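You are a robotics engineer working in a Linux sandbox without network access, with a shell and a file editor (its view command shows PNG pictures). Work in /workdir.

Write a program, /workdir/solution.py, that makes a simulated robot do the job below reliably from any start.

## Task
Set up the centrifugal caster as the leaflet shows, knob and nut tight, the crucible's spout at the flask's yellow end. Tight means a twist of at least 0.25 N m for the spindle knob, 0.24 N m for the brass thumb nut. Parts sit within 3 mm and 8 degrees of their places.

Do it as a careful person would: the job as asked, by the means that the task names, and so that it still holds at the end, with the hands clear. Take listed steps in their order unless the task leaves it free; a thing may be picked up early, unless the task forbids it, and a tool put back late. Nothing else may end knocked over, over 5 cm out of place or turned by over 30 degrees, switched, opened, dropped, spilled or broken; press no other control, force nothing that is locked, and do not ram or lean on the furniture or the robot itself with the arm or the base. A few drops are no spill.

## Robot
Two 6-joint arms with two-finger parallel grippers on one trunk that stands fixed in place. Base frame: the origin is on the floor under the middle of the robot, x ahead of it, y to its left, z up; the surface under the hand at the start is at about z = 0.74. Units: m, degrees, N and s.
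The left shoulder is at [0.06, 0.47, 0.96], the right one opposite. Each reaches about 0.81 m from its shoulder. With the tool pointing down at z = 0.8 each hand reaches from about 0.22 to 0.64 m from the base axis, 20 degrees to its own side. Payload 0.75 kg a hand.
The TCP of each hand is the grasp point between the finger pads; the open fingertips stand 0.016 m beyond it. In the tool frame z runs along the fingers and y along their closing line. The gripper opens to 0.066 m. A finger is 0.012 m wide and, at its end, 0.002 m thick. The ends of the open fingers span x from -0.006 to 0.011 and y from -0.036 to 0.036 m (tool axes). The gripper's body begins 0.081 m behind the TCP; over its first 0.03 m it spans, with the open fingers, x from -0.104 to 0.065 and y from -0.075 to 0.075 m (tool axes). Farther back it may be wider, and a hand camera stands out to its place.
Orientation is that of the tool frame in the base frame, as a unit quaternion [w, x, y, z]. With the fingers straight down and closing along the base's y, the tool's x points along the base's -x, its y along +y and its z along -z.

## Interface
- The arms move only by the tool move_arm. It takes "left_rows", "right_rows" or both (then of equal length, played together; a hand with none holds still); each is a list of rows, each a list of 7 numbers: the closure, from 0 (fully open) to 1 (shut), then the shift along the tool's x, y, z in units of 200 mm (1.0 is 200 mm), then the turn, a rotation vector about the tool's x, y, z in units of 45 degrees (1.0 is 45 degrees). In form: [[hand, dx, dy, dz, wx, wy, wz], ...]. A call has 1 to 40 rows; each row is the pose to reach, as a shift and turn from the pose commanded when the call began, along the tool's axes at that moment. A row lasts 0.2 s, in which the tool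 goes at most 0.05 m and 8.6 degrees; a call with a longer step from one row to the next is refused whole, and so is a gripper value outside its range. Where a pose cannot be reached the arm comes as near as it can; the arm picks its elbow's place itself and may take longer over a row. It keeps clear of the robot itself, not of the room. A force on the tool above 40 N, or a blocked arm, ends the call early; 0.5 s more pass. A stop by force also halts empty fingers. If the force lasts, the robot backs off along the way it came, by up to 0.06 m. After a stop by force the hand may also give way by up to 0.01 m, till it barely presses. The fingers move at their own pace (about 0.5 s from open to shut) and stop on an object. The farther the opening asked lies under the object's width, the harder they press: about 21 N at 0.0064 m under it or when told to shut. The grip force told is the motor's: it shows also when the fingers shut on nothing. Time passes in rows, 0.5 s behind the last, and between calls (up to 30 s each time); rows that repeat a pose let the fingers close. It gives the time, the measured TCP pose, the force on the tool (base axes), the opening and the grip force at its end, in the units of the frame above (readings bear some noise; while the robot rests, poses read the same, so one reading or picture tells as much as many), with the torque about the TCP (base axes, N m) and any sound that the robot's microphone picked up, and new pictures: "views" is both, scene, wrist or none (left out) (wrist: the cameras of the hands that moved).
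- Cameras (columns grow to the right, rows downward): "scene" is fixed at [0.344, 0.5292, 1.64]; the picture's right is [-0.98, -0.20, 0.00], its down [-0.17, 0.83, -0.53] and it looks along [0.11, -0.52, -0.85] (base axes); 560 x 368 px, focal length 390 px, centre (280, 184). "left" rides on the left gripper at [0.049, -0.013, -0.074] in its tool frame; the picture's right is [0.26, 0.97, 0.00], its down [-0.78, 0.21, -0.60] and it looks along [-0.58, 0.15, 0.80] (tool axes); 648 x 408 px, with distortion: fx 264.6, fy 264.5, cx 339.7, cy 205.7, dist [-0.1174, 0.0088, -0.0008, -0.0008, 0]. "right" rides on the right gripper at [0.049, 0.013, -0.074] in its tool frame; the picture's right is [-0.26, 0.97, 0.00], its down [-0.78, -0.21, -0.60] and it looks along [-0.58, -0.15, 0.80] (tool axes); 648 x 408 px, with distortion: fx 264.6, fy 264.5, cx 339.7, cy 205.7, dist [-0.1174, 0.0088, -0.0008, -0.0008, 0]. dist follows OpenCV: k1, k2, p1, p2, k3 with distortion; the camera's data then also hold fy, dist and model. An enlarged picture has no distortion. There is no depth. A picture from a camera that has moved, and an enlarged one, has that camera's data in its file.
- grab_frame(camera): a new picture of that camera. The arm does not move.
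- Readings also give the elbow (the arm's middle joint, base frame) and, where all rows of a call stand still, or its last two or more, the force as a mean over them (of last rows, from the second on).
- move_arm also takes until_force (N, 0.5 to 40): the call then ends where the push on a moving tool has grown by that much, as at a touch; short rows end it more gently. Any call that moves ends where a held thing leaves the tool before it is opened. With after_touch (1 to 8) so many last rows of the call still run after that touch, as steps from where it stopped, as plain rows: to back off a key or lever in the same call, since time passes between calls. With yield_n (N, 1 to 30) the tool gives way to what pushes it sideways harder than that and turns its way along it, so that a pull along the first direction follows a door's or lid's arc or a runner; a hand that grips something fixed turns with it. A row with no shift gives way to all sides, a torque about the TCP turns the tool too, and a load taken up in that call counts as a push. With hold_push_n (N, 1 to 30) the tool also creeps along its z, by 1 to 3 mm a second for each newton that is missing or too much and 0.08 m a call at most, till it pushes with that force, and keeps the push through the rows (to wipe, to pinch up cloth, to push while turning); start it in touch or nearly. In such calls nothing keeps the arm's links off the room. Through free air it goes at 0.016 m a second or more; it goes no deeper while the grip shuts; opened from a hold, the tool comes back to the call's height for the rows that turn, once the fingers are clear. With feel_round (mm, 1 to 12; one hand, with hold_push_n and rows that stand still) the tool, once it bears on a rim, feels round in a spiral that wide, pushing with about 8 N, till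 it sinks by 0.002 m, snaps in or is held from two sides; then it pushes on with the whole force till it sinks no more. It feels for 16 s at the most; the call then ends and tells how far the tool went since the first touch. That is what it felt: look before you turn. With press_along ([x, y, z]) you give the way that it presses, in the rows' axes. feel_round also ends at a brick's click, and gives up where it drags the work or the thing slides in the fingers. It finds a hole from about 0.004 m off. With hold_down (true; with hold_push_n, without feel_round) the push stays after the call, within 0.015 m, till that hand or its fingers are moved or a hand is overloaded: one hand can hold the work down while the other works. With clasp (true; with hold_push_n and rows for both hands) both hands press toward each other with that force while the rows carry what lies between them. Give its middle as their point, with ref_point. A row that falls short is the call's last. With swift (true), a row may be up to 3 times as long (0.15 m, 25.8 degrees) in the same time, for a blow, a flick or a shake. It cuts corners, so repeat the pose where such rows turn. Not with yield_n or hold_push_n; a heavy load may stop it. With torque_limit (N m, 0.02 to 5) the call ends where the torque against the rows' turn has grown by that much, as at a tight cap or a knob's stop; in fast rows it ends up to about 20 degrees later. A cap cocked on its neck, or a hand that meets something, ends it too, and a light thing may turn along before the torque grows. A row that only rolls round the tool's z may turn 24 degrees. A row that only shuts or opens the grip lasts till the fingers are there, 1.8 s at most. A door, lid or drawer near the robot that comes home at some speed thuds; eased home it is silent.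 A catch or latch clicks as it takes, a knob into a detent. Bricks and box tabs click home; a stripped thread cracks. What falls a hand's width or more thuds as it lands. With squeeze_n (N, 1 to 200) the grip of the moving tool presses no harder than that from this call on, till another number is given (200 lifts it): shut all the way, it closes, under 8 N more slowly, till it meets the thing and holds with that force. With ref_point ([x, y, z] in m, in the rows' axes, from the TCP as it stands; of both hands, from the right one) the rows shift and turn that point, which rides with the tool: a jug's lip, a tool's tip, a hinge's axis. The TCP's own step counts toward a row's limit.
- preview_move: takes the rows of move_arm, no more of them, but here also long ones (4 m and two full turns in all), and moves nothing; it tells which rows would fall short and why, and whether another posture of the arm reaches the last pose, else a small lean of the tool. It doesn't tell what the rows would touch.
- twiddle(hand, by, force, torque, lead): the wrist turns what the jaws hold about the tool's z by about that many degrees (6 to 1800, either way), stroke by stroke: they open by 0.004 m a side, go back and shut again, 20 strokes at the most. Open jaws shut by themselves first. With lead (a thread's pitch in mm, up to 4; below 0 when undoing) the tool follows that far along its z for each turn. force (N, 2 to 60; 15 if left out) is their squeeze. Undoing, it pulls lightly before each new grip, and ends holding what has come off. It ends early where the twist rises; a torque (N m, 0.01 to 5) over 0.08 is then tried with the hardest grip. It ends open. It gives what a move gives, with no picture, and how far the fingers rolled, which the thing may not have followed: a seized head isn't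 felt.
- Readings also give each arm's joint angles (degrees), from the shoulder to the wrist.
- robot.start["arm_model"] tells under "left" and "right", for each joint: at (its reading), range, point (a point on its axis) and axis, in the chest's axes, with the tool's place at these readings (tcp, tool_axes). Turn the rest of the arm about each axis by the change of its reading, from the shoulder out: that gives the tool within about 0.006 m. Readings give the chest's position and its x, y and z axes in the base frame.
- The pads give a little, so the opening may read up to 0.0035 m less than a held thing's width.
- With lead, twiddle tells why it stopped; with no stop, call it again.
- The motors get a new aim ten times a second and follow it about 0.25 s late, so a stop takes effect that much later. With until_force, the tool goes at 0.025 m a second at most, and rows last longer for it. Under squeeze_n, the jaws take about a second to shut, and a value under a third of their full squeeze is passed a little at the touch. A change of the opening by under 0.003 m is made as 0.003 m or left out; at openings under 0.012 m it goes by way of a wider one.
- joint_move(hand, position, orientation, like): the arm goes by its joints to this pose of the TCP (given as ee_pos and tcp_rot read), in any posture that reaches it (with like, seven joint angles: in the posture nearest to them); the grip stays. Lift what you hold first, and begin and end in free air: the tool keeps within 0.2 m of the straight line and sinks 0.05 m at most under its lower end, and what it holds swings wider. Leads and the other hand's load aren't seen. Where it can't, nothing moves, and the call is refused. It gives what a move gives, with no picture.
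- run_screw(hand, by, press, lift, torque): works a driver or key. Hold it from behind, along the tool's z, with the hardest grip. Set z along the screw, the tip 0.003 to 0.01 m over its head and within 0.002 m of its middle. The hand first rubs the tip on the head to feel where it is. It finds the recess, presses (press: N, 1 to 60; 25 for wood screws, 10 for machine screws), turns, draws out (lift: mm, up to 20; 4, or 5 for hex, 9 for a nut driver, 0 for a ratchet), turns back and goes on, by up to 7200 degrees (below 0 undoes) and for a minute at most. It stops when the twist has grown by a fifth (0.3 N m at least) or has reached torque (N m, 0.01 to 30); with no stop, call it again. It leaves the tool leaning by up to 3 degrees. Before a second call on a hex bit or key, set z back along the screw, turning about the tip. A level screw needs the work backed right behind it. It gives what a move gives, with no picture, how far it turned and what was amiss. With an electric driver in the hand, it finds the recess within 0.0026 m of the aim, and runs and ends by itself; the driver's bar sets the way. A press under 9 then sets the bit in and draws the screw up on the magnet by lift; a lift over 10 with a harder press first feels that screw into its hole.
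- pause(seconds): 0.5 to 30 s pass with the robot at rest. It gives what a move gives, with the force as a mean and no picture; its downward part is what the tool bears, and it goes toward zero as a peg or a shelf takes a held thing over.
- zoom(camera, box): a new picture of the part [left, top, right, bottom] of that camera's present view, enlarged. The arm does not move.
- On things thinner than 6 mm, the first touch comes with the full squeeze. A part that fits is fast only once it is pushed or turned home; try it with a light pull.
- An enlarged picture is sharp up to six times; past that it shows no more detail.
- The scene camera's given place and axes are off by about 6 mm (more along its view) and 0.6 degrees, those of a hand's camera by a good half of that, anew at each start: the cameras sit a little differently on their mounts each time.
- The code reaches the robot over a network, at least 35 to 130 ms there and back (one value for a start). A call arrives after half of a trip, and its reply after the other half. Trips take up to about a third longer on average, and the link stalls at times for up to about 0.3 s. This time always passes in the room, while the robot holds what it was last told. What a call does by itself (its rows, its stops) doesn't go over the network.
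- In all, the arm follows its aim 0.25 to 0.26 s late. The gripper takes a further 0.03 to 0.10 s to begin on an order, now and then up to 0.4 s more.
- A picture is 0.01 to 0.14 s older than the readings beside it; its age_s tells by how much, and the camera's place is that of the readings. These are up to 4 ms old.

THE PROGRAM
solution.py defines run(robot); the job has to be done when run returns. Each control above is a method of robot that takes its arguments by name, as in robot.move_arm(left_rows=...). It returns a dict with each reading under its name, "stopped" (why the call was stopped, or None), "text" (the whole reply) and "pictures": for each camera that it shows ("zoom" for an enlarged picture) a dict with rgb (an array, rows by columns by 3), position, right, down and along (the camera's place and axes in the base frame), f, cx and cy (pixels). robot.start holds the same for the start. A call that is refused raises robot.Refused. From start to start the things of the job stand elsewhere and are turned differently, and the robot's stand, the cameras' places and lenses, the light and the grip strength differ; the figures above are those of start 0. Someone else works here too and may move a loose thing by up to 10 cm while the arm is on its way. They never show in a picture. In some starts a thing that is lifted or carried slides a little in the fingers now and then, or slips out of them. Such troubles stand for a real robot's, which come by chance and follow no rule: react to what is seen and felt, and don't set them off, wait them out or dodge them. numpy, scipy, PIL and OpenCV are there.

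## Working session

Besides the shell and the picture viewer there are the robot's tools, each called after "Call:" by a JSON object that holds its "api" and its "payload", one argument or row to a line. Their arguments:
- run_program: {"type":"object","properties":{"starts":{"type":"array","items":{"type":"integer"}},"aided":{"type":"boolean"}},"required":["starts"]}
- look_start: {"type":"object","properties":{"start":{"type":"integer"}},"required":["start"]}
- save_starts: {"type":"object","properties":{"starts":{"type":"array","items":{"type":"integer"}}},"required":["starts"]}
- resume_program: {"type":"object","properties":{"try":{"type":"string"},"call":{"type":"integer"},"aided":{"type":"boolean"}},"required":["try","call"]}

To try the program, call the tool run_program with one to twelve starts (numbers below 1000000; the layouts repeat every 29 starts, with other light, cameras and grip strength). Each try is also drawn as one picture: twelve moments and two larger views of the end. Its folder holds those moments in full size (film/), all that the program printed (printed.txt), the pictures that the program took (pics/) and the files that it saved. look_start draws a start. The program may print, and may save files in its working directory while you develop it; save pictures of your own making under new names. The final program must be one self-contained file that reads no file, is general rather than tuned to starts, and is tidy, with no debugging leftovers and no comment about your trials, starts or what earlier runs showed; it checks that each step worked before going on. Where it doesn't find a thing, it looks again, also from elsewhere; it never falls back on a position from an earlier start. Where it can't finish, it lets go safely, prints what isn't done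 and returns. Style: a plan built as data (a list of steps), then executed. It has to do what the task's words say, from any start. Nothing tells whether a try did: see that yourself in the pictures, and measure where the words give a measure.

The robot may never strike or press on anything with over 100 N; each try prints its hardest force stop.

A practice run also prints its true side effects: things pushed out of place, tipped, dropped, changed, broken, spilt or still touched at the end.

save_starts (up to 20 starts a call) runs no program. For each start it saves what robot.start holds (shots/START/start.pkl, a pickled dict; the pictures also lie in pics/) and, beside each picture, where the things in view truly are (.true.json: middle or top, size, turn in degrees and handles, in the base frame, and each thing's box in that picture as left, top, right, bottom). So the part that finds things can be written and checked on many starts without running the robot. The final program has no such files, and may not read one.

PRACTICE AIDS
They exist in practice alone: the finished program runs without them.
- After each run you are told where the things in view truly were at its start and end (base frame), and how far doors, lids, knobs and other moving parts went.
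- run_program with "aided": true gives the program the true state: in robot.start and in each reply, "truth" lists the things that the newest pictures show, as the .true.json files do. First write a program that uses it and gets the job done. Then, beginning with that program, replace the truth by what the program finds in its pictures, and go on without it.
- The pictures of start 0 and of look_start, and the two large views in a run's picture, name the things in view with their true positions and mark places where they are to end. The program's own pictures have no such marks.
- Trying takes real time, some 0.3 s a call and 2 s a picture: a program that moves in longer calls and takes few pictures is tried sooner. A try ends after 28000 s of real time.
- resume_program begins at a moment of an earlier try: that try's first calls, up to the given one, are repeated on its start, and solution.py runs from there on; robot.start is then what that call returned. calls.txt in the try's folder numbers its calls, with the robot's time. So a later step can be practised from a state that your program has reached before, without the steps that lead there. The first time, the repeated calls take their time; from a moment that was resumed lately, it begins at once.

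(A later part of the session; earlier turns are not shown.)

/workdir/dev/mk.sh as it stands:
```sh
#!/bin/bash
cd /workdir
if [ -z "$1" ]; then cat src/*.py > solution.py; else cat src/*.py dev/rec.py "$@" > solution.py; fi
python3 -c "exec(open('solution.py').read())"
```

Call:
{"api": "run_program", "payload": {
  "starts": [108,109,110,111,112,113,114,115,116,117]
}}

```text
start 108: the program ran to its end; ended at 1299 s after 783 calls; force stops 0; side effects: none; picture: runs/046_start108/film.png
truly, at the start (base frame, m): caster arm middle [0.294, -0.084, 0.773], turned 90.0 degrees; spindle collar middle [0.378, 0.03, 0.745], turned 103.0 degrees; large counterweight middle [0.671, 0.211, 0.746], turned 16.0 degrees; large counterweight middle [0.592, 0.102, 0.746], turned 44.0 degrees; small counterweight middle [0.501, 0.049, 0.746], turned 36.0 degrees; crucible carriage middle [0.415, -0.263, 0.748], turned 158.0 degrees; crucible middle [0.38, -0.388, 0.758], turned -115.0 degrees; flask cradle middle [0.371, -0.058, 0.752], turned 131.0 degrees; plaster flask middle [0.555, -0.41, 0.771], turned -107.0 degrees; spindle knob middle [0.389, 0.176, 0.75], turned -125.0 degrees; brass thumb nut middle [0.31, 0.222, 0.747], turned -52.0 degrees; flask rest middle [0.555, -0.409, 0.746], turned -107.0 degrees; pink wax ring middle [0.4, -0.565, 0.765], turned 0.0 degrees; pink wax ring middle [0.35, -0.565, 0.765], turned 0.0 degrees; pink wax ring middle [0.45, -0.565, 0.765], turned 0.0 degrees; green wax ring middle [0.5, -0.565, 0.764], turned 0.0 degrees
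truly, at the end (base frame, m): caster arm middle [0.505, -0.111, 0.835], turned -90.0 degrees; spindle collar middle [0.504, -0.095, 0.819], turned 87.0 degrees; large counterweight middle [0.504, 0.026, 0.832], turned 9.0 degrees; large counterweight middle [0.505, 0.025, 0.82], turned 51.0 degrees; small counterweight middle [0.505, 0.025, 0.844], turned 62.0 degrees; crucible carriage middle [0.506, -0.163, 0.822], turned -90.0 degrees; crucible middle [0.507, -0.171, 0.84], turned -90.0 degrees; flask cradle middle [0.506, -0.237, 0.826], turned 90.0 degrees; plaster flask middle [0.506, -0.237, 0.848], turned -180.0 degrees; spindle knob middle [0.505, -0.095, 0.834], turned 106.0 degrees; brass thumb nut middle [0.505, 0.025, 0.857], turned 148.0 degrees; pink wax ring middle [0.35, -0.565, 0.765], turned 0.0 degrees; pink wax ring middle [0.4, -0.565, 0.765], turned 0.0 degrees; green wax ring middle [0.35, -0.615, 0.764], turned 0.0 degrees; pink wax ring middle [0.45, -0.565, 0.765], turned 0.0 degrees; pink wax ring middle [0.35, -0.665, 0.765], turned 0.0 degrees
fit the nut: the nut is not where it was
The caster is set up.

start 109: the program ran to its end; ended at 1170 s after 728 calls; force stops 0; side effects: none; picture: runs/046_start109/film.png
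truly, at the start (base frame, m): caster arm middle [0.25, 0.011, 0.773], turned 103.0 degrees; spindle collar middle [0.44, 0.104, 0.745], turned 113.0 degrees; large counterweight middle [0.592, 0.244, 0.746], turned 48.0 degrees; large counterweight middle [0.369, 0.092, 0.746], turned -158.0 degrees; small counterweight middle [0.563, 0.142, 0.746], turned 98.0 degrees; crucible carriage middle [0.252, -0.225, 0.748], turned -36.0 degrees; crucible middle [0.289, -0.44, 0.758], turned -158.0 degrees; flask cradle middle [0.345, -0.248, 0.752], turned -63.0 degrees; plaster flask middle [0.533, -0.293, 0.771], turned -109.0 degrees; spindle knob middle [0.378, 0.246, 0.75], turned -166.0 degrees; brass thumb nut middle [0.287, 0.212, 0.747], turned 93.0 degrees; flask rest middle [0.533, -0.292, 0.746], turned -109.0 degrees; pink wax ring middle [0.4, -0.515, 0.765], turned 0.0 degrees; pink wax ring middle [0.35, -0.515, 0.765], turned 0.0 degrees; green wax ring middle [0.45, -0.515, 0.764], turned 0.0 degrees; pink wax ring middle [0.3, -0.515, 0.765], turned 0.0 degrees
truly, at the end (base frame, m): caster arm middle [0.455, -0.061, 0.835], turned -90.0 degrees; spindle collar middle [0.456, -0.044, 0.819], turned 89.0 degrees; large counterweight middle [0.456, 0.074, 0.832], turned 21.0 degrees; large counterweight middle [0.456, 0.074, 0.82], turned -160.0 degrees; small counterweight middle [0.455, 0.075, 0.844], turned 61.0 degrees; crucible carriage middle [0.455, -0.113, 0.822], turned 90.0 degrees; crucible middle [0.455, -0.12, 0.84], turned -90.0 degrees; flask cradle middle [0.454, -0.187, 0.826], turned -91.0 degrees; plaster flask middle [0.454, -0.187, 0.848], turned 179.0 degrees; spindle knob middle [0.455, -0.045, 0.834], turned -129.0 degrees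; brass thumb nut middle [0.456, 0.075, 0.857], turned -26.0 degrees; pink wax ring middle [0.3, -0.515, 0.765], turned 0.0 degrees; pink wax ring middle [0.35, -0.515, 0.765], turned 0.0 degrees; green wax ring middle [0.3, -0.565, 0.764], turned 0.0 degrees; pink wax ring middle [0.4, -0.515, 0.765], turned 0.0 degrees; blue wax ring middle [0.35, -0.565, 0.764], turned 0.0 degrees
fit the arm: the right arm stopped: stopped in row 39 (right hand): the held thing left the tool; the commanded pose is now the measured one
The caster is set up.

start 110: the program ran to its end; ended at 1337 s after 833 calls; force stops 0; side effects: none; picture: runs/046_start110/film.png
truly, at the start (base frame, m): caster arm middle [0.394, -0.146, 0.773], turned -86.0 degrees; spindle collar middle [0.609, 0.155, 0.745], turned -82.0 degrees; large counterweight middle [0.527, 0.159, 0.746], turned -74.0 degrees; large counterweight middle [0.407, 0.09, 0.746], turned 35.0 degrees; small counterweight middle [0.411, 0.186, 0.746], turned 109.0 degrees; crucible carriage middle [0.622, -0.204, 0.748], turned -14.0 degrees; crucible middle [0.515, -0.419, 0.758], turned -87.0 degrees; flask cradle middle [0.514, -0.203, 0.752], turned -173.0 degrees; plaster flask middle [0.486, -0.321, 0.771], turned -96.0 degrees; spindle knob middle [0.553, 0.257, 0.75], turned 2.0 degrees; brass thumb nut middle [0.418, 0.276, 0.747], turned -165.0 degrees; flask rest middle [0.486, -0.32, 0.746], turned -96.0 degrees; pink wax ring middle [0.4, -0.515, 0.765], turned 0.0 degrees; pink wax ring middle [0.45, -0.515, 0.765], turned 0.0 degrees; green wax ring middle [0.4, -0.565, 0.764], turned 0.0 degrees
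truly, at the end (base frame, m): caster arm middle [0.555, -0.061, 0.835], turned -90.0 degrees; spindle collar middle [0.554, -0.045, 0.819], turned -60.0 degrees; large counterweight middle [0.555, 0.075, 0.82], turned -44.0 degrees; large counterweight middle [0.556, 0.075, 0.832], turned 89.0 degrees; small counterweight middle [0.556, 0.075, 0.844], turned 163.0 degrees; crucible carriage middle [0.556, -0.113, 0.822], turned 90.0 degrees; crucible middle [0.556, -0.121, 0.84], turned -90.0 degrees; flask cradle middle [0.556, -0.187, 0.826], turned -90.0 degrees; plaster flask middle [0.556, -0.186, 0.848], turned -180.0 degrees; spindle knob middle [0.555, -0.045, 0.834], turned -179.0 degrees; brass thumb nut middle [0.555, 0.075, 0.857], turned -140.0 degrees; pink wax ring middle [0.4, -0.515, 0.765], turned 0.0 degrees; green wax ring middle [0.4, -0.565, 0.764], turned 0.0 degrees; pink wax ring middle [0.45, -0.515, 0.765], turned 0.0 degrees; blue wax ring middle [0.45, -0.565, 0.764], turned 0.0 degrees; pink wax ring middle [0.4, -0.615, 0.765], turned 0.0 degrees
The caster is set up.

start 111: the program ran to its end; ended at 1288 s after 748 calls; force stops 0; side effects: none; picture: runs/046_start111/film.png
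truly, at the start (base frame, m): caster arm middle [0.303, -0.15, 0.773], turned -90.0 degrees; spindle collar middle [0.288, 0.065, 0.745], turned 57.0 degrees; large counterweight middle [0.361, 0.12, 0.746], turned 50.0 degrees; large counterweight middle [0.379, 0.034, 0.746], turned -79.0 degrees; small counterweight middle [0.575, -0.149, 0.746], turned -26.0 degrees; crucible carriage middle [0.31, -0.394, 0.748], turned 85.0 degrees; crucible middle [0.392, -0.459, 0.758], turned -130.0 degrees; flask cradle middle [0.401, -0.241, 0.752], turned 0.0 degrees; plaster flask middle [0.459, -0.354, 0.771], turned -73.0 degrees; spindle knob middle [0.448, 0.192, 0.75], turned 111.0 degrees; brass thumb nut middle [0.26, 0.162, 0.747], turned -154.0 degrees; flask rest middle [0.458, -0.354, 0.746], turned -73.0 degrees; pink wax ring middle [0.35, -0.565, 0.765], turned 0.0 degrees; pink wax ring middle [0.4, -0.565, 0.765], turned 0.0 degrees; green wax ring middle [0.45, -0.565, 0.764], turned 0.0 degrees; pink wax ring middle [0.3, -0.565, 0.765], turned 0.0 degrees
truly, at the end (base frame, m): caster arm middle [0.455, -0.111, 0.835], turned -90.0 degrees; spindle collar middle [0.456, -0.095, 0.819], turned -172.0 degrees; large counterweight middle [0.455, 0.025, 0.832], turned 90.0 degrees; large counterweight middle [0.456, 0.024, 0.82], turned -83.0 degrees; small counterweight middle [0.456, 0.026, 0.844], turned -62.0 degrees; crucible carriage middle [0.456, -0.164, 0.822], turned 90.0 degrees; crucible middle [0.456, -0.171, 0.84], turned -90.0 degrees; flask cradle middle [0.455, -0.237, 0.826], turned 92.0 degrees; plaster flask middle [0.455, -0.238, 0.848], turned -178.0 degrees; spindle knob middle [0.455, -0.095, 0.834], turned 115.0 degrees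; brass thumb nut middle [0.455, 0.025, 0.857], turned -124.0 degrees; pink wax ring middle [0.3, -0.565, 0.765], turned 0.0 degrees; pink wax ring middle [0.35, -0.565, 0.765], turned 0.0 degrees; pink wax ring middle [0.4, -0.565, 0.765], turned 0.0 degrees; green wax ring middle [0.3, -0.615, 0.764], turned 0.0 degrees; blue wax ring middle [0.35, -0.615, 0.764], turned 0.0 degrees
fit the collar: the collar is not where it was
fit the nut: the left arm stopped: stopped in row 13 (left hand): the held thing left the tool; the commanded pose is now the measured one
The caster is set up.

start 112: the program ran to its end; ended at 1315 s after 792 calls; force stops 0; side effects: none; picture: runs/046_start112/film.png
truly, at the start (base frame, m): caster arm middle [0.308, -0.007, 0.773], turned -97.0 degrees; spindle collar middle [0.315, 0.221, 0.745], turned -9.0 degrees; large counterweight middle [0.456, 0.305, 0.746], turned 46.0 degrees; large counterweight middle [0.507, 0.215, 0.746], turned 163.0 degrees; small counterweight middle [0.398, -0.053, 0.746], turned -38.0 degrees; crucible carriage middle [0.461, -0.174, 0.748], turned -24.0 degrees; crucible middle [0.3, -0.289, 0.758], turned -84.0 degrees; flask cradle middle [0.544, -0.078, 0.752], turned 61.0 degrees; plaster flask middle [0.645, -0.224, 0.771], turned -60.0 degrees; spindle knob middle [0.533, 0.33, 0.75], turned 82.0 degrees; brass thumb nut middle [0.325, 0.308, 0.747], turned -124.0 degrees; pink wax ring middle [0.35, -0.415, 0.765], turned 0.0 degrees
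truly, at the end (base frame, m): caster arm middle [0.505, 0.039, 0.835], turned -90.0 degrees; spindle collar middle [0.505, 0.055, 0.819], turned -92.0 degrees; large counterweight middle [0.506, 0.174, 0.832], turned 32.0 degrees; large counterweight middle [0.505, 0.175, 0.82], turned 154.0 degrees; small counterweight middle [0.507, 0.174, 0.844], turned -73.0 degrees; crucible carriage middle [0.505, -0.014, 0.822], turned 90.0 degrees; crucible middle [0.505, -0.021, 0.84], turned -90.0 degrees; flask cradle middle [0.505, -0.087, 0.826], turned -90.0 degrees; plaster flask middle [0.505, -0.086, 0.848], turned -180.0 degrees; spindle knob middle [0.505, 0.055, 0.834], turned -37.0 degrees; brass thumb nut middle [0.506, 0.175, 0.857], turned -158.0 degrees; pink wax ring middle [0.35, -0.415, 0.765], turned 0.0 degrees; green wax ring middle [0.35, -0.465, 0.764], turned 0.0 degrees; pink wax ring middle [0.4, -0.415, 0.765], turned 0.0 degrees; pink wax ring middle [0.35, -0.515, 0.765], turned 0.0 degrees; blue wax ring middle [0.4, -0.465, 0.764], turned 0.0 degrees
fit the small weight: the small weight is not where it was
The caster is set up.

start 113: the program ran to its end; ended at 1471 s after 844 calls; force stops 0; side effects: none; picture: runs/046_start113/film.png
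truly, at the start (base frame, m): caster arm middle [0.359, -0.002, 0.773], turned -89.0 degrees; spindle collar middle [0.492, 0.188, 0.745], turned -2.0 degrees; large counterweight middle [0.337, 0.36, 0.746], turned 14.0 degrees; large counterweight middle [0.659, 0.299, 0.746], turned 94.0 degrees; small counterweight middle [0.541, 0.25, 0.746], turned -12.0 degrees; crucible carriage middle [0.462, -0.085, 0.748], turned 117.0 degrees; crucible middle [0.494, -0.286, 0.758], turned -41.0 degrees; flask cradle middle [0.436, 0.12, 0.752], turned -146.0 degrees; plaster flask middle [0.654, -0.164, 0.771], turned -74.0 degrees; spindle knob middle [0.41, 0.246, 0.75], turned 1.0 degrees; brass thumb nut middle [0.347, 0.238, 0.747], turned -52.0 degrees; pink wax ring middle [0.4, -0.415, 0.765], turned 0.0 degrees; flask rest middle [0.654, -0.164, 0.746], turned -74.0 degrees; green wax ring middle [0.4, -0.465, 0.764], turned 0.0 degrees; green wax ring middle [0.55, -0.415, 0.764], turned 0.0 degrees
truly, at the end (base frame, m): caster arm middle [0.555, 0.039, 0.835], turned -90.0 degrees; spindle collar middle [0.555, 0.055, 0.819], turned -90.0 degrees; large counterweight middle [0.555, 0.175, 0.832], turned 102.0 degrees; large counterweight middle [0.556, 0.175, 0.82], turned 81.0 degrees; small counterweight middle [0.556, 0.175, 0.844], turned 1.0 degrees; crucible carriage middle [0.556, -0.013, 0.822], turned 90.0 degrees; crucible middle [0.556, -0.02, 0.84], turned -88.0 degrees; flask cradle middle [0.555, -0.088, 0.826], turned -90.0 degrees; plaster flask middle [0.555, -0.089, 0.848], turned 180.0 degrees; spindle knob middle [0.555, 0.055, 0.834], turned 58.0 degrees; brass thumb nut middle [0.555, 0.175, 0.857], turned -50.0 degrees; pink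 wax ring middle [0.4, -0.415, 0.765], turned 0.0 degrees; green wax ring middle [0.4, -0.465, 0.764], turned 0.0 degrees; pink wax ring middle [0.4, -0.515, 0.765], turned 0.0 degrees; pink wax ring middle [0.45, -0.415, 0.765], turned 0.0 degrees; blue wax ring middle [0.45, -0.465, 0.764], turned 0.0 degrees
fit the crucible: the crucible does not sit right
fit the crucible: the crucible is not where it was
The caster is set up.

start 114: the program ran to its end; ended at 1331 s after 808 calls; force stops 0; side effects: none; picture: runs/046_start114/film.png
truly, at the start (base frame, m): caster arm middle [0.386, -0.021, 0.773], turned -84.0 degrees; spindle collar middle [0.618, 0.322, 0.745], turned 26.0 degrees; large counterweight middle [0.422, 0.199, 0.746], turned 160.0 degrees; large counterweight middle [0.59, 0.201, 0.746], turned 142.0 degrees; small counterweight middle [0.375, 0.393, 0.746], turned 65.0 degrees; crucible carriage middle [0.595, -0.089, 0.748], turned -159.0 degrees; crucible middle [0.391, -0.294, 0.758], turned -153.0 degrees; flask cradle middle [0.483, -0.169, 0.752], turned 83.0 degrees; plaster flask middle [0.669, -0.249, 0.771], turned -52.0 degrees; spindle knob middle [0.523, 0.299, 0.75], turned -55.0 degrees; brass thumb nut middle [0.401, 0.298, 0.747], turned 117.0 degrees; pink wax ring middle [0.4, -0.415, 0.765], turned 0.0 degrees; green wax ring middle [0.4, -0.465, 0.764], turned 0.0 degrees; green wax ring middle [0.55, -0.415, 0.764], turned 0.0 degrees; flask rest middle [0.668, -0.248, 0.746], turned -52.0 degrees; pink wax ring middle [0.4, -0.515, 0.765], turned 0.0 degrees
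truly, at the end (base frame, m): caster arm middle [0.555, 0.038, 0.835], turned -90.0 degrees; spindle collar middle [0.555, 0.055, 0.819], turned -32.0 degrees; large counterweight middle [0.554, 0.174, 0.82], turned 141.0 degrees; large counterweight middle [0.555, 0.174, 0.832], turned 171.0 degrees; small counterweight middle [0.555, 0.174, 0.844], turned -54.0 degrees; crucible carriage middle [0.556, -0.013, 0.822], turned 90.0 degrees; crucible middle [0.556, -0.021, 0.84], turned -88.0 degrees; flask cradle middle [0.556, -0.087, 0.826], turned 90.0 degrees; plaster flask middle [0.556, -0.088, 0.848], turned 180.0 degrees; spindle knob middle [0.555, 0.055, 0.834], turned -32.0 degrees; brass thumb nut middle [0.554, 0.174, 0.857], turned 9.0 degrees; green wax ring middle [0.4, -0.465, 0.764], turned 0.0 degrees; pink wax ring middle [0.4, -0.415, 0.765], turned 0.0 degrees; pink wax ring middle [0.4, -0.515, 0.765], turned 0.0 degrees; pink wax ring middle [0.45, -0.415, 0.765], turned 0.0 degrees; blue wax ring middle [0.45, -0.465, 0.764], turned 0.0 degrees
The caster is set up.

start 115: the program ran to its end; ended at 1345 s after 815 calls; force stops 0; side effects: none; picture: runs/046_start115/film.png
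truly, at the start (base frame, m): caster arm middle [0.35, 0.144, 0.773], turned -114.0 degrees; spindle collar middle [0.463, 0.365, 0.745], turned 126.0 degrees; large counterweight middle [0.636, 0.412, 0.746], turned -65.0 degrees; large counterweight middle [0.559, 0.299, 0.746], turned 62.0 degrees; small counterweight middle [0.626, 0.199, 0.746], turned -123.0 degrees; crucible carriage middle [0.562, -0.006, 0.748], turned -77.0 degrees; crucible middle [0.316, -0.095, 0.758], turned -1.0 degrees; flask cradle middle [0.602, -0.132, 0.752], turned 166.0 degrees; plaster flask middle [0.45, -0.147, 0.771], turned -75.0 degrees; spindle knob middle [0.343, 0.349, 0.75], turned -173.0 degrees; brass thumb nut middle [0.28, 0.4, 0.747], turned 31.0 degrees; flask rest middle [0.45, -0.147, 0.746], turned -75.0 degrees; pink wax ring middle [0.35, -0.315, 0.765], turned 0.0 degrees; pink wax ring middle [0.4, -0.315, 0.765], turned 0.0 degrees; pink wax ring middle [0.45, -0.315, 0.765], turned 0.0 degrees; green wax ring middle [0.35, -0.365, 0.764], turned 0.0 degrees
truly, at the end (base frame, m): caster arm middle [0.505, 0.139, 0.835], turned -89.0 degrees; spindle collar middle [0.506, 0.155, 0.819], turned 125.0 degrees; large counterweight middle [0.505, 0.275, 0.832], turned -83.0 degrees; large counterweight middle [0.504, 0.275, 0.82], turned 100.0 degrees; small counterweight middle [0.505, 0.274, 0.844], turned -120.0 degrees; crucible carriage middle [0.506, 0.087, 0.822], turned -89.0 degrees; crucible middle [0.507, 0.08, 0.84], turned -89.0 degrees; flask cradle middle [0.507, 0.012, 0.826], turned 91.0 degrees; plaster flask middle [0.507, 0.012, 0.848], turned -179.0 degrees; spindle knob middle [0.505, 0.155, 0.834], turned 138.0 degrees; brass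 thumb nut middle [0.504, 0.275, 0.857], turned -3.0 degrees; pink wax ring middle [0.35, -0.415, 0.765], turned 0.0 degrees; green wax ring middle [0.35, -0.365, 0.764], turned 0.0 degrees; green wax ring middle [0.4, -0.415, 0.764], turned 0.0 degrees; pink wax ring middle [0.35, -0.315, 0.765], turned 0.0 degrees; blue wax ring middle [0.4, -0.365, 0.764], turned 0.0 degrees
fit the knob: the knob is not where it was
fit the large weight: the caster's arm does not show as it should
The caster is set up.

start 116: the program ran to its end; ended at 1195 s after 740 calls; force stops 0; side effects: none; picture: runs/046_start116/film.png
truly, at the start (base frame, m): caster arm middle [0.359, 0.116, 0.773], turned -87.0 degrees; spindle collar middle [0.604, 0.298, 0.745], turned -92.0 degrees; large counterweight middle [0.46, 0.178, 0.746], turned 74.0 degrees; large counterweight middle [0.675, 0.251, 0.746], turned 68.0 degrees; small counterweight middle [0.518, 0.269, 0.746], turned 152.0 degrees; crucible carriage middle [0.37, -0.235, 0.748], turned 160.0 degrees; crucible middle [0.459, -0.217, 0.758], turned 124.0 degrees; flask cradle middle [0.518, -0.312, 0.752], turned 103.0 degrees; plaster flask middle [0.684, -0.201, 0.771], turned -126.0 degrees; spindle knob middle [0.515, 0.348, 0.75], turned 70.0 degrees; brass thumb nut middle [0.446, 0.288, 0.747], turned -137.0 degrees; pink wax ring middle [0.4, -0.415, 0.765], turned 0.0 degrees
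truly, at the end (base frame, m): caster arm middle [0.556, 0.039, 0.835], turned -90.0 degrees; spindle collar middle [0.555, 0.055, 0.819], turned -80.0 degrees; large counterweight middle [0.554, 0.174, 0.82], turned 91.0 degrees; large counterweight middle [0.554, 0.174, 0.832], turned 46.0 degrees; small counterweight middle [0.555, 0.174, 0.844], turned 149.0 degrees; crucible carriage middle [0.556, -0.013, 0.822], turned -90.0 degrees; crucible middle [0.558, -0.02, 0.84], turned -89.0 degrees; flask cradle middle [0.557, -0.087, 0.826], turned -91.0 degrees; plaster flask middle [0.557, -0.088, 0.848], turned 179.0 degrees; spindle knob middle [0.555, 0.055, 0.834], turned 90.0 degrees; brass thumb nut middle [0.554, 0.175, 0.857], turned -161.0 degrees; pink wax ring middle [0.4, -0.415, 0.765], turned 0.0 degrees; green wax ring middle [0.4, -0.465, 0.764], turned 0.0 degrees; pink wax ring middle [0.4, -0.515, 0.765], turned 0.0 degrees; pink wax ring middle [0.45, -0.415, 0.765], turned 0.0 degrees; blue wax ring middle [0.45, -0.465, 0.764], turned 0.0 degrees
The caster is set up.

start 117: the program ran to its end; ended at 1529 s after 961 calls; force stops 0; side effects: none; picture: runs/046_start117/film.png
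truly, at the start (base frame, m): caster arm middle [0.347, -0.23, 0.773], turned -88.0 degrees; spindle collar middle [0.478, 0.042, 0.745], turned -64.0 degrees; large counterweight middle [0.596, 0.197, 0.746], turned -74.0 degrees; large counterweight middle [0.563, 0.047, 0.746], turned 76.0 degrees; small counterweight middle [0.373, 0.05, 0.746], turned -116.0 degrees; crucible carriage middle [0.463, -0.256, 0.748], turned 98.0 degrees; crucible middle [0.493, -0.365, 0.758], turned -105.0 degrees; flask cradle middle [0.645, -0.111, 0.752], turned -30.0 degrees; plaster flask middle [0.612, -0.334, 0.771], turned -83.0 degrees; spindle knob middle [0.356, 0.171, 0.75], turned 116.0 degrees; brass thumb nut middle [0.276, 0.089, 0.747], turned -81.0 degrees
truly, at the end (base frame, m): caster arm middle [0.505, -0.111, 0.835], turned -90.0 degrees; large counterweight middle [0.506, 0.024, 0.832], turned -119.0 degrees; large counterweight middle [0.506, 0.024, 0.82], turned 60.0 degrees; small counterweight middle [0.506, 0.024, 0.844], turned -151.0 degrees; crucible carriage middle [0.506, -0.163, 0.822], turned 90.0 degrees; crucible middle [0.505, -0.171, 0.84], turned -90.0 degrees; flask cradle middle [0.506, -0.237, 0.826], turned -89.0 degrees; plaster flask middle [0.506, -0.238, 0.848], turned -179.0 degrees; spindle knob middle [0.505, -0.095, 0.834], turned 158.0 degrees; brass thumb nut middle [0.505, 0.025, 0.857], turned -94.0 degrees; pink wax ring middle [0.35, -0.565, 0.765], turned 0.0 degrees; pink wax ring middle [0.4, -0.565, 0.765], turned 0.0 degrees; green wax ring middle [0.35, -0.615, 0.764], turned 0.0 degrees; pink wax ring middle [0.45, -0.565, 0.765], turned 0.0 degrees; blue wax ring middle [0.4, -0.615, 0.764], turned 0.0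 degrees; pink wax ring middle [0.35, -0.665, 0.765], turned 0.0 degrees
The caster is set up.
```

View /workdir/runs/046_start117/film.png

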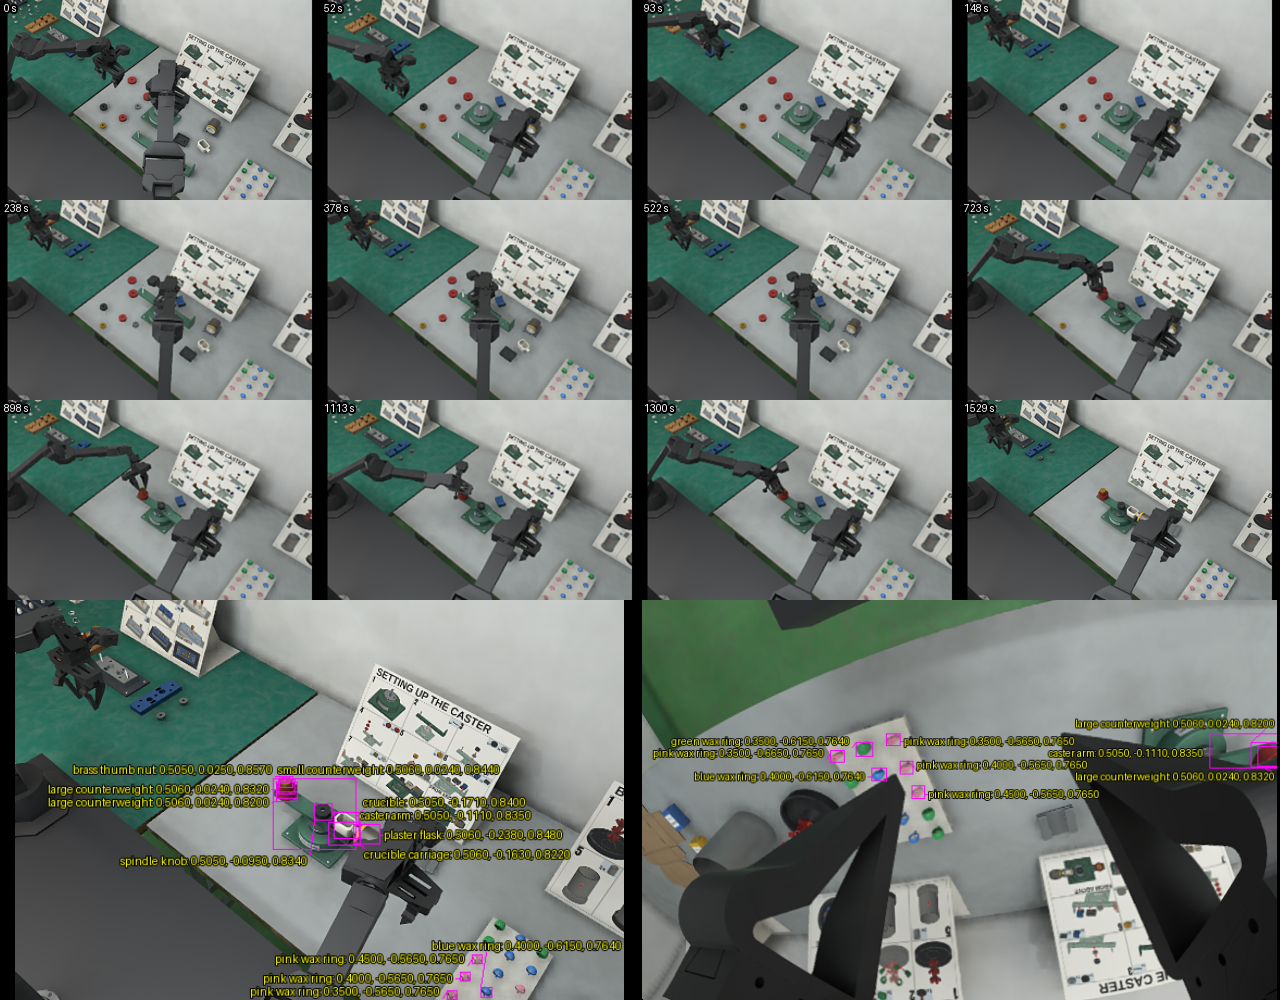

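View /workdir/runs/046_start113/film.png

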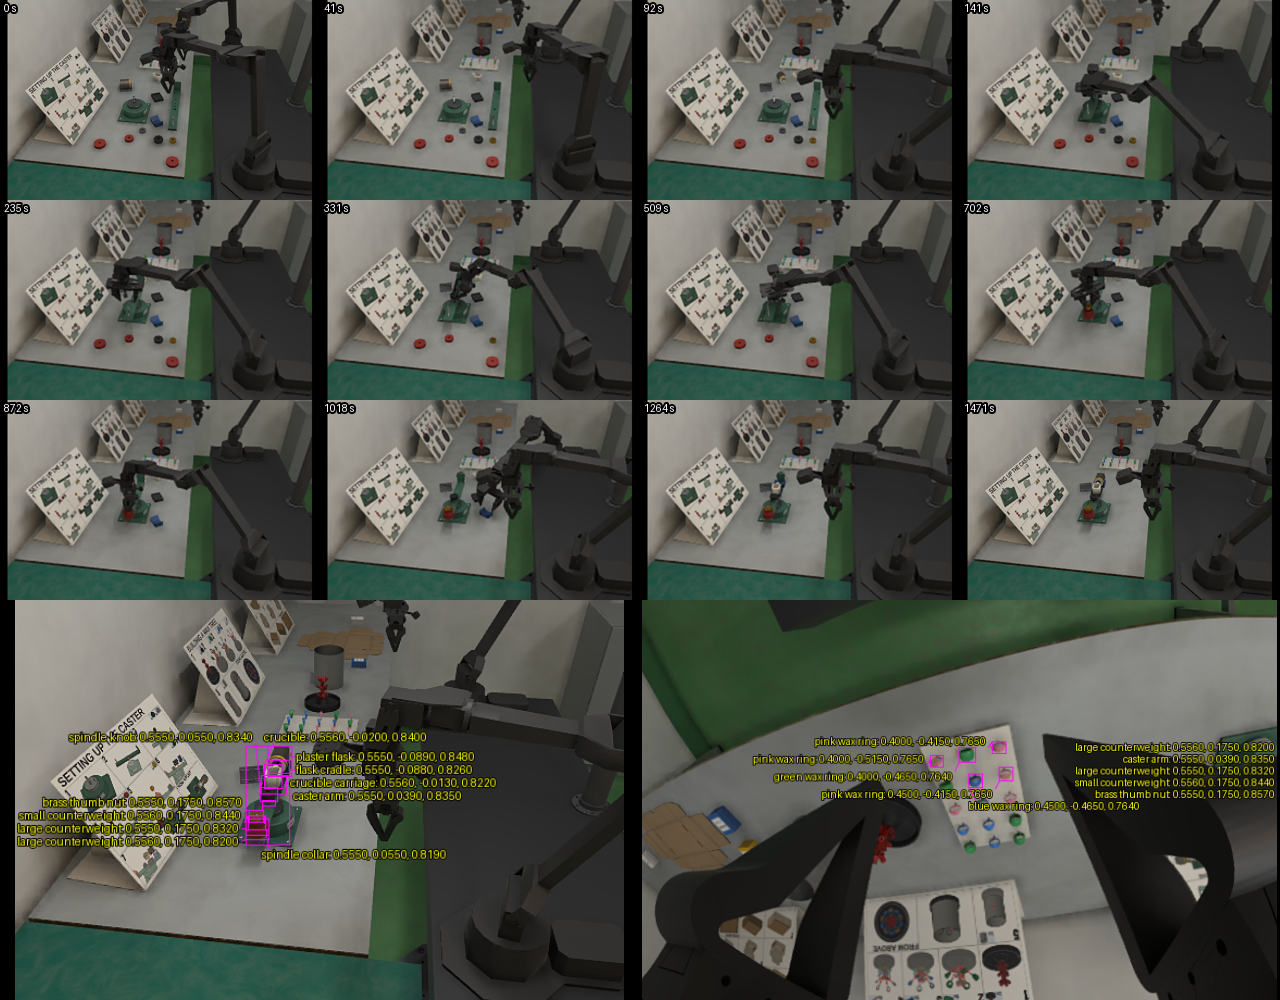

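```bash
cd /workdir; ls runs/046_start113 runs/046_start113/film; ls runs/046_start113/pics | wc -l; cat runs/046_start113/printed.txt; head -5 runs/046_start113/calls.txt; grep -n -i "left the tool" runs/046_start1*/calls.txt | cut -c1-250
```

```text
runs/046_start113:
calls.txt
film
film.png
pics
printed.txt
solution.py

runs/046_start113/film:
00_0s.png
01_41s.png
02_92s.png
03_141s.png
04_235s.png
05_331s.png
06_509s.png
07_702s.png
08_872s.png
09_1018s.png
10_1264s.png
11_1471s.png
544
fit the crucible: the crucible does not sit right
fit the crucible: the crucible is not where it was
The caster is set up.
1 1.6 s joint_move
2 3.2 s joint_move
3 7.3 s move_arm
4 7.3 s zoom
5 7.5 s grab_frame
```

```bash
cd /workdir; dev/mk.sh dev/full.py
```

```text
(no output)
```

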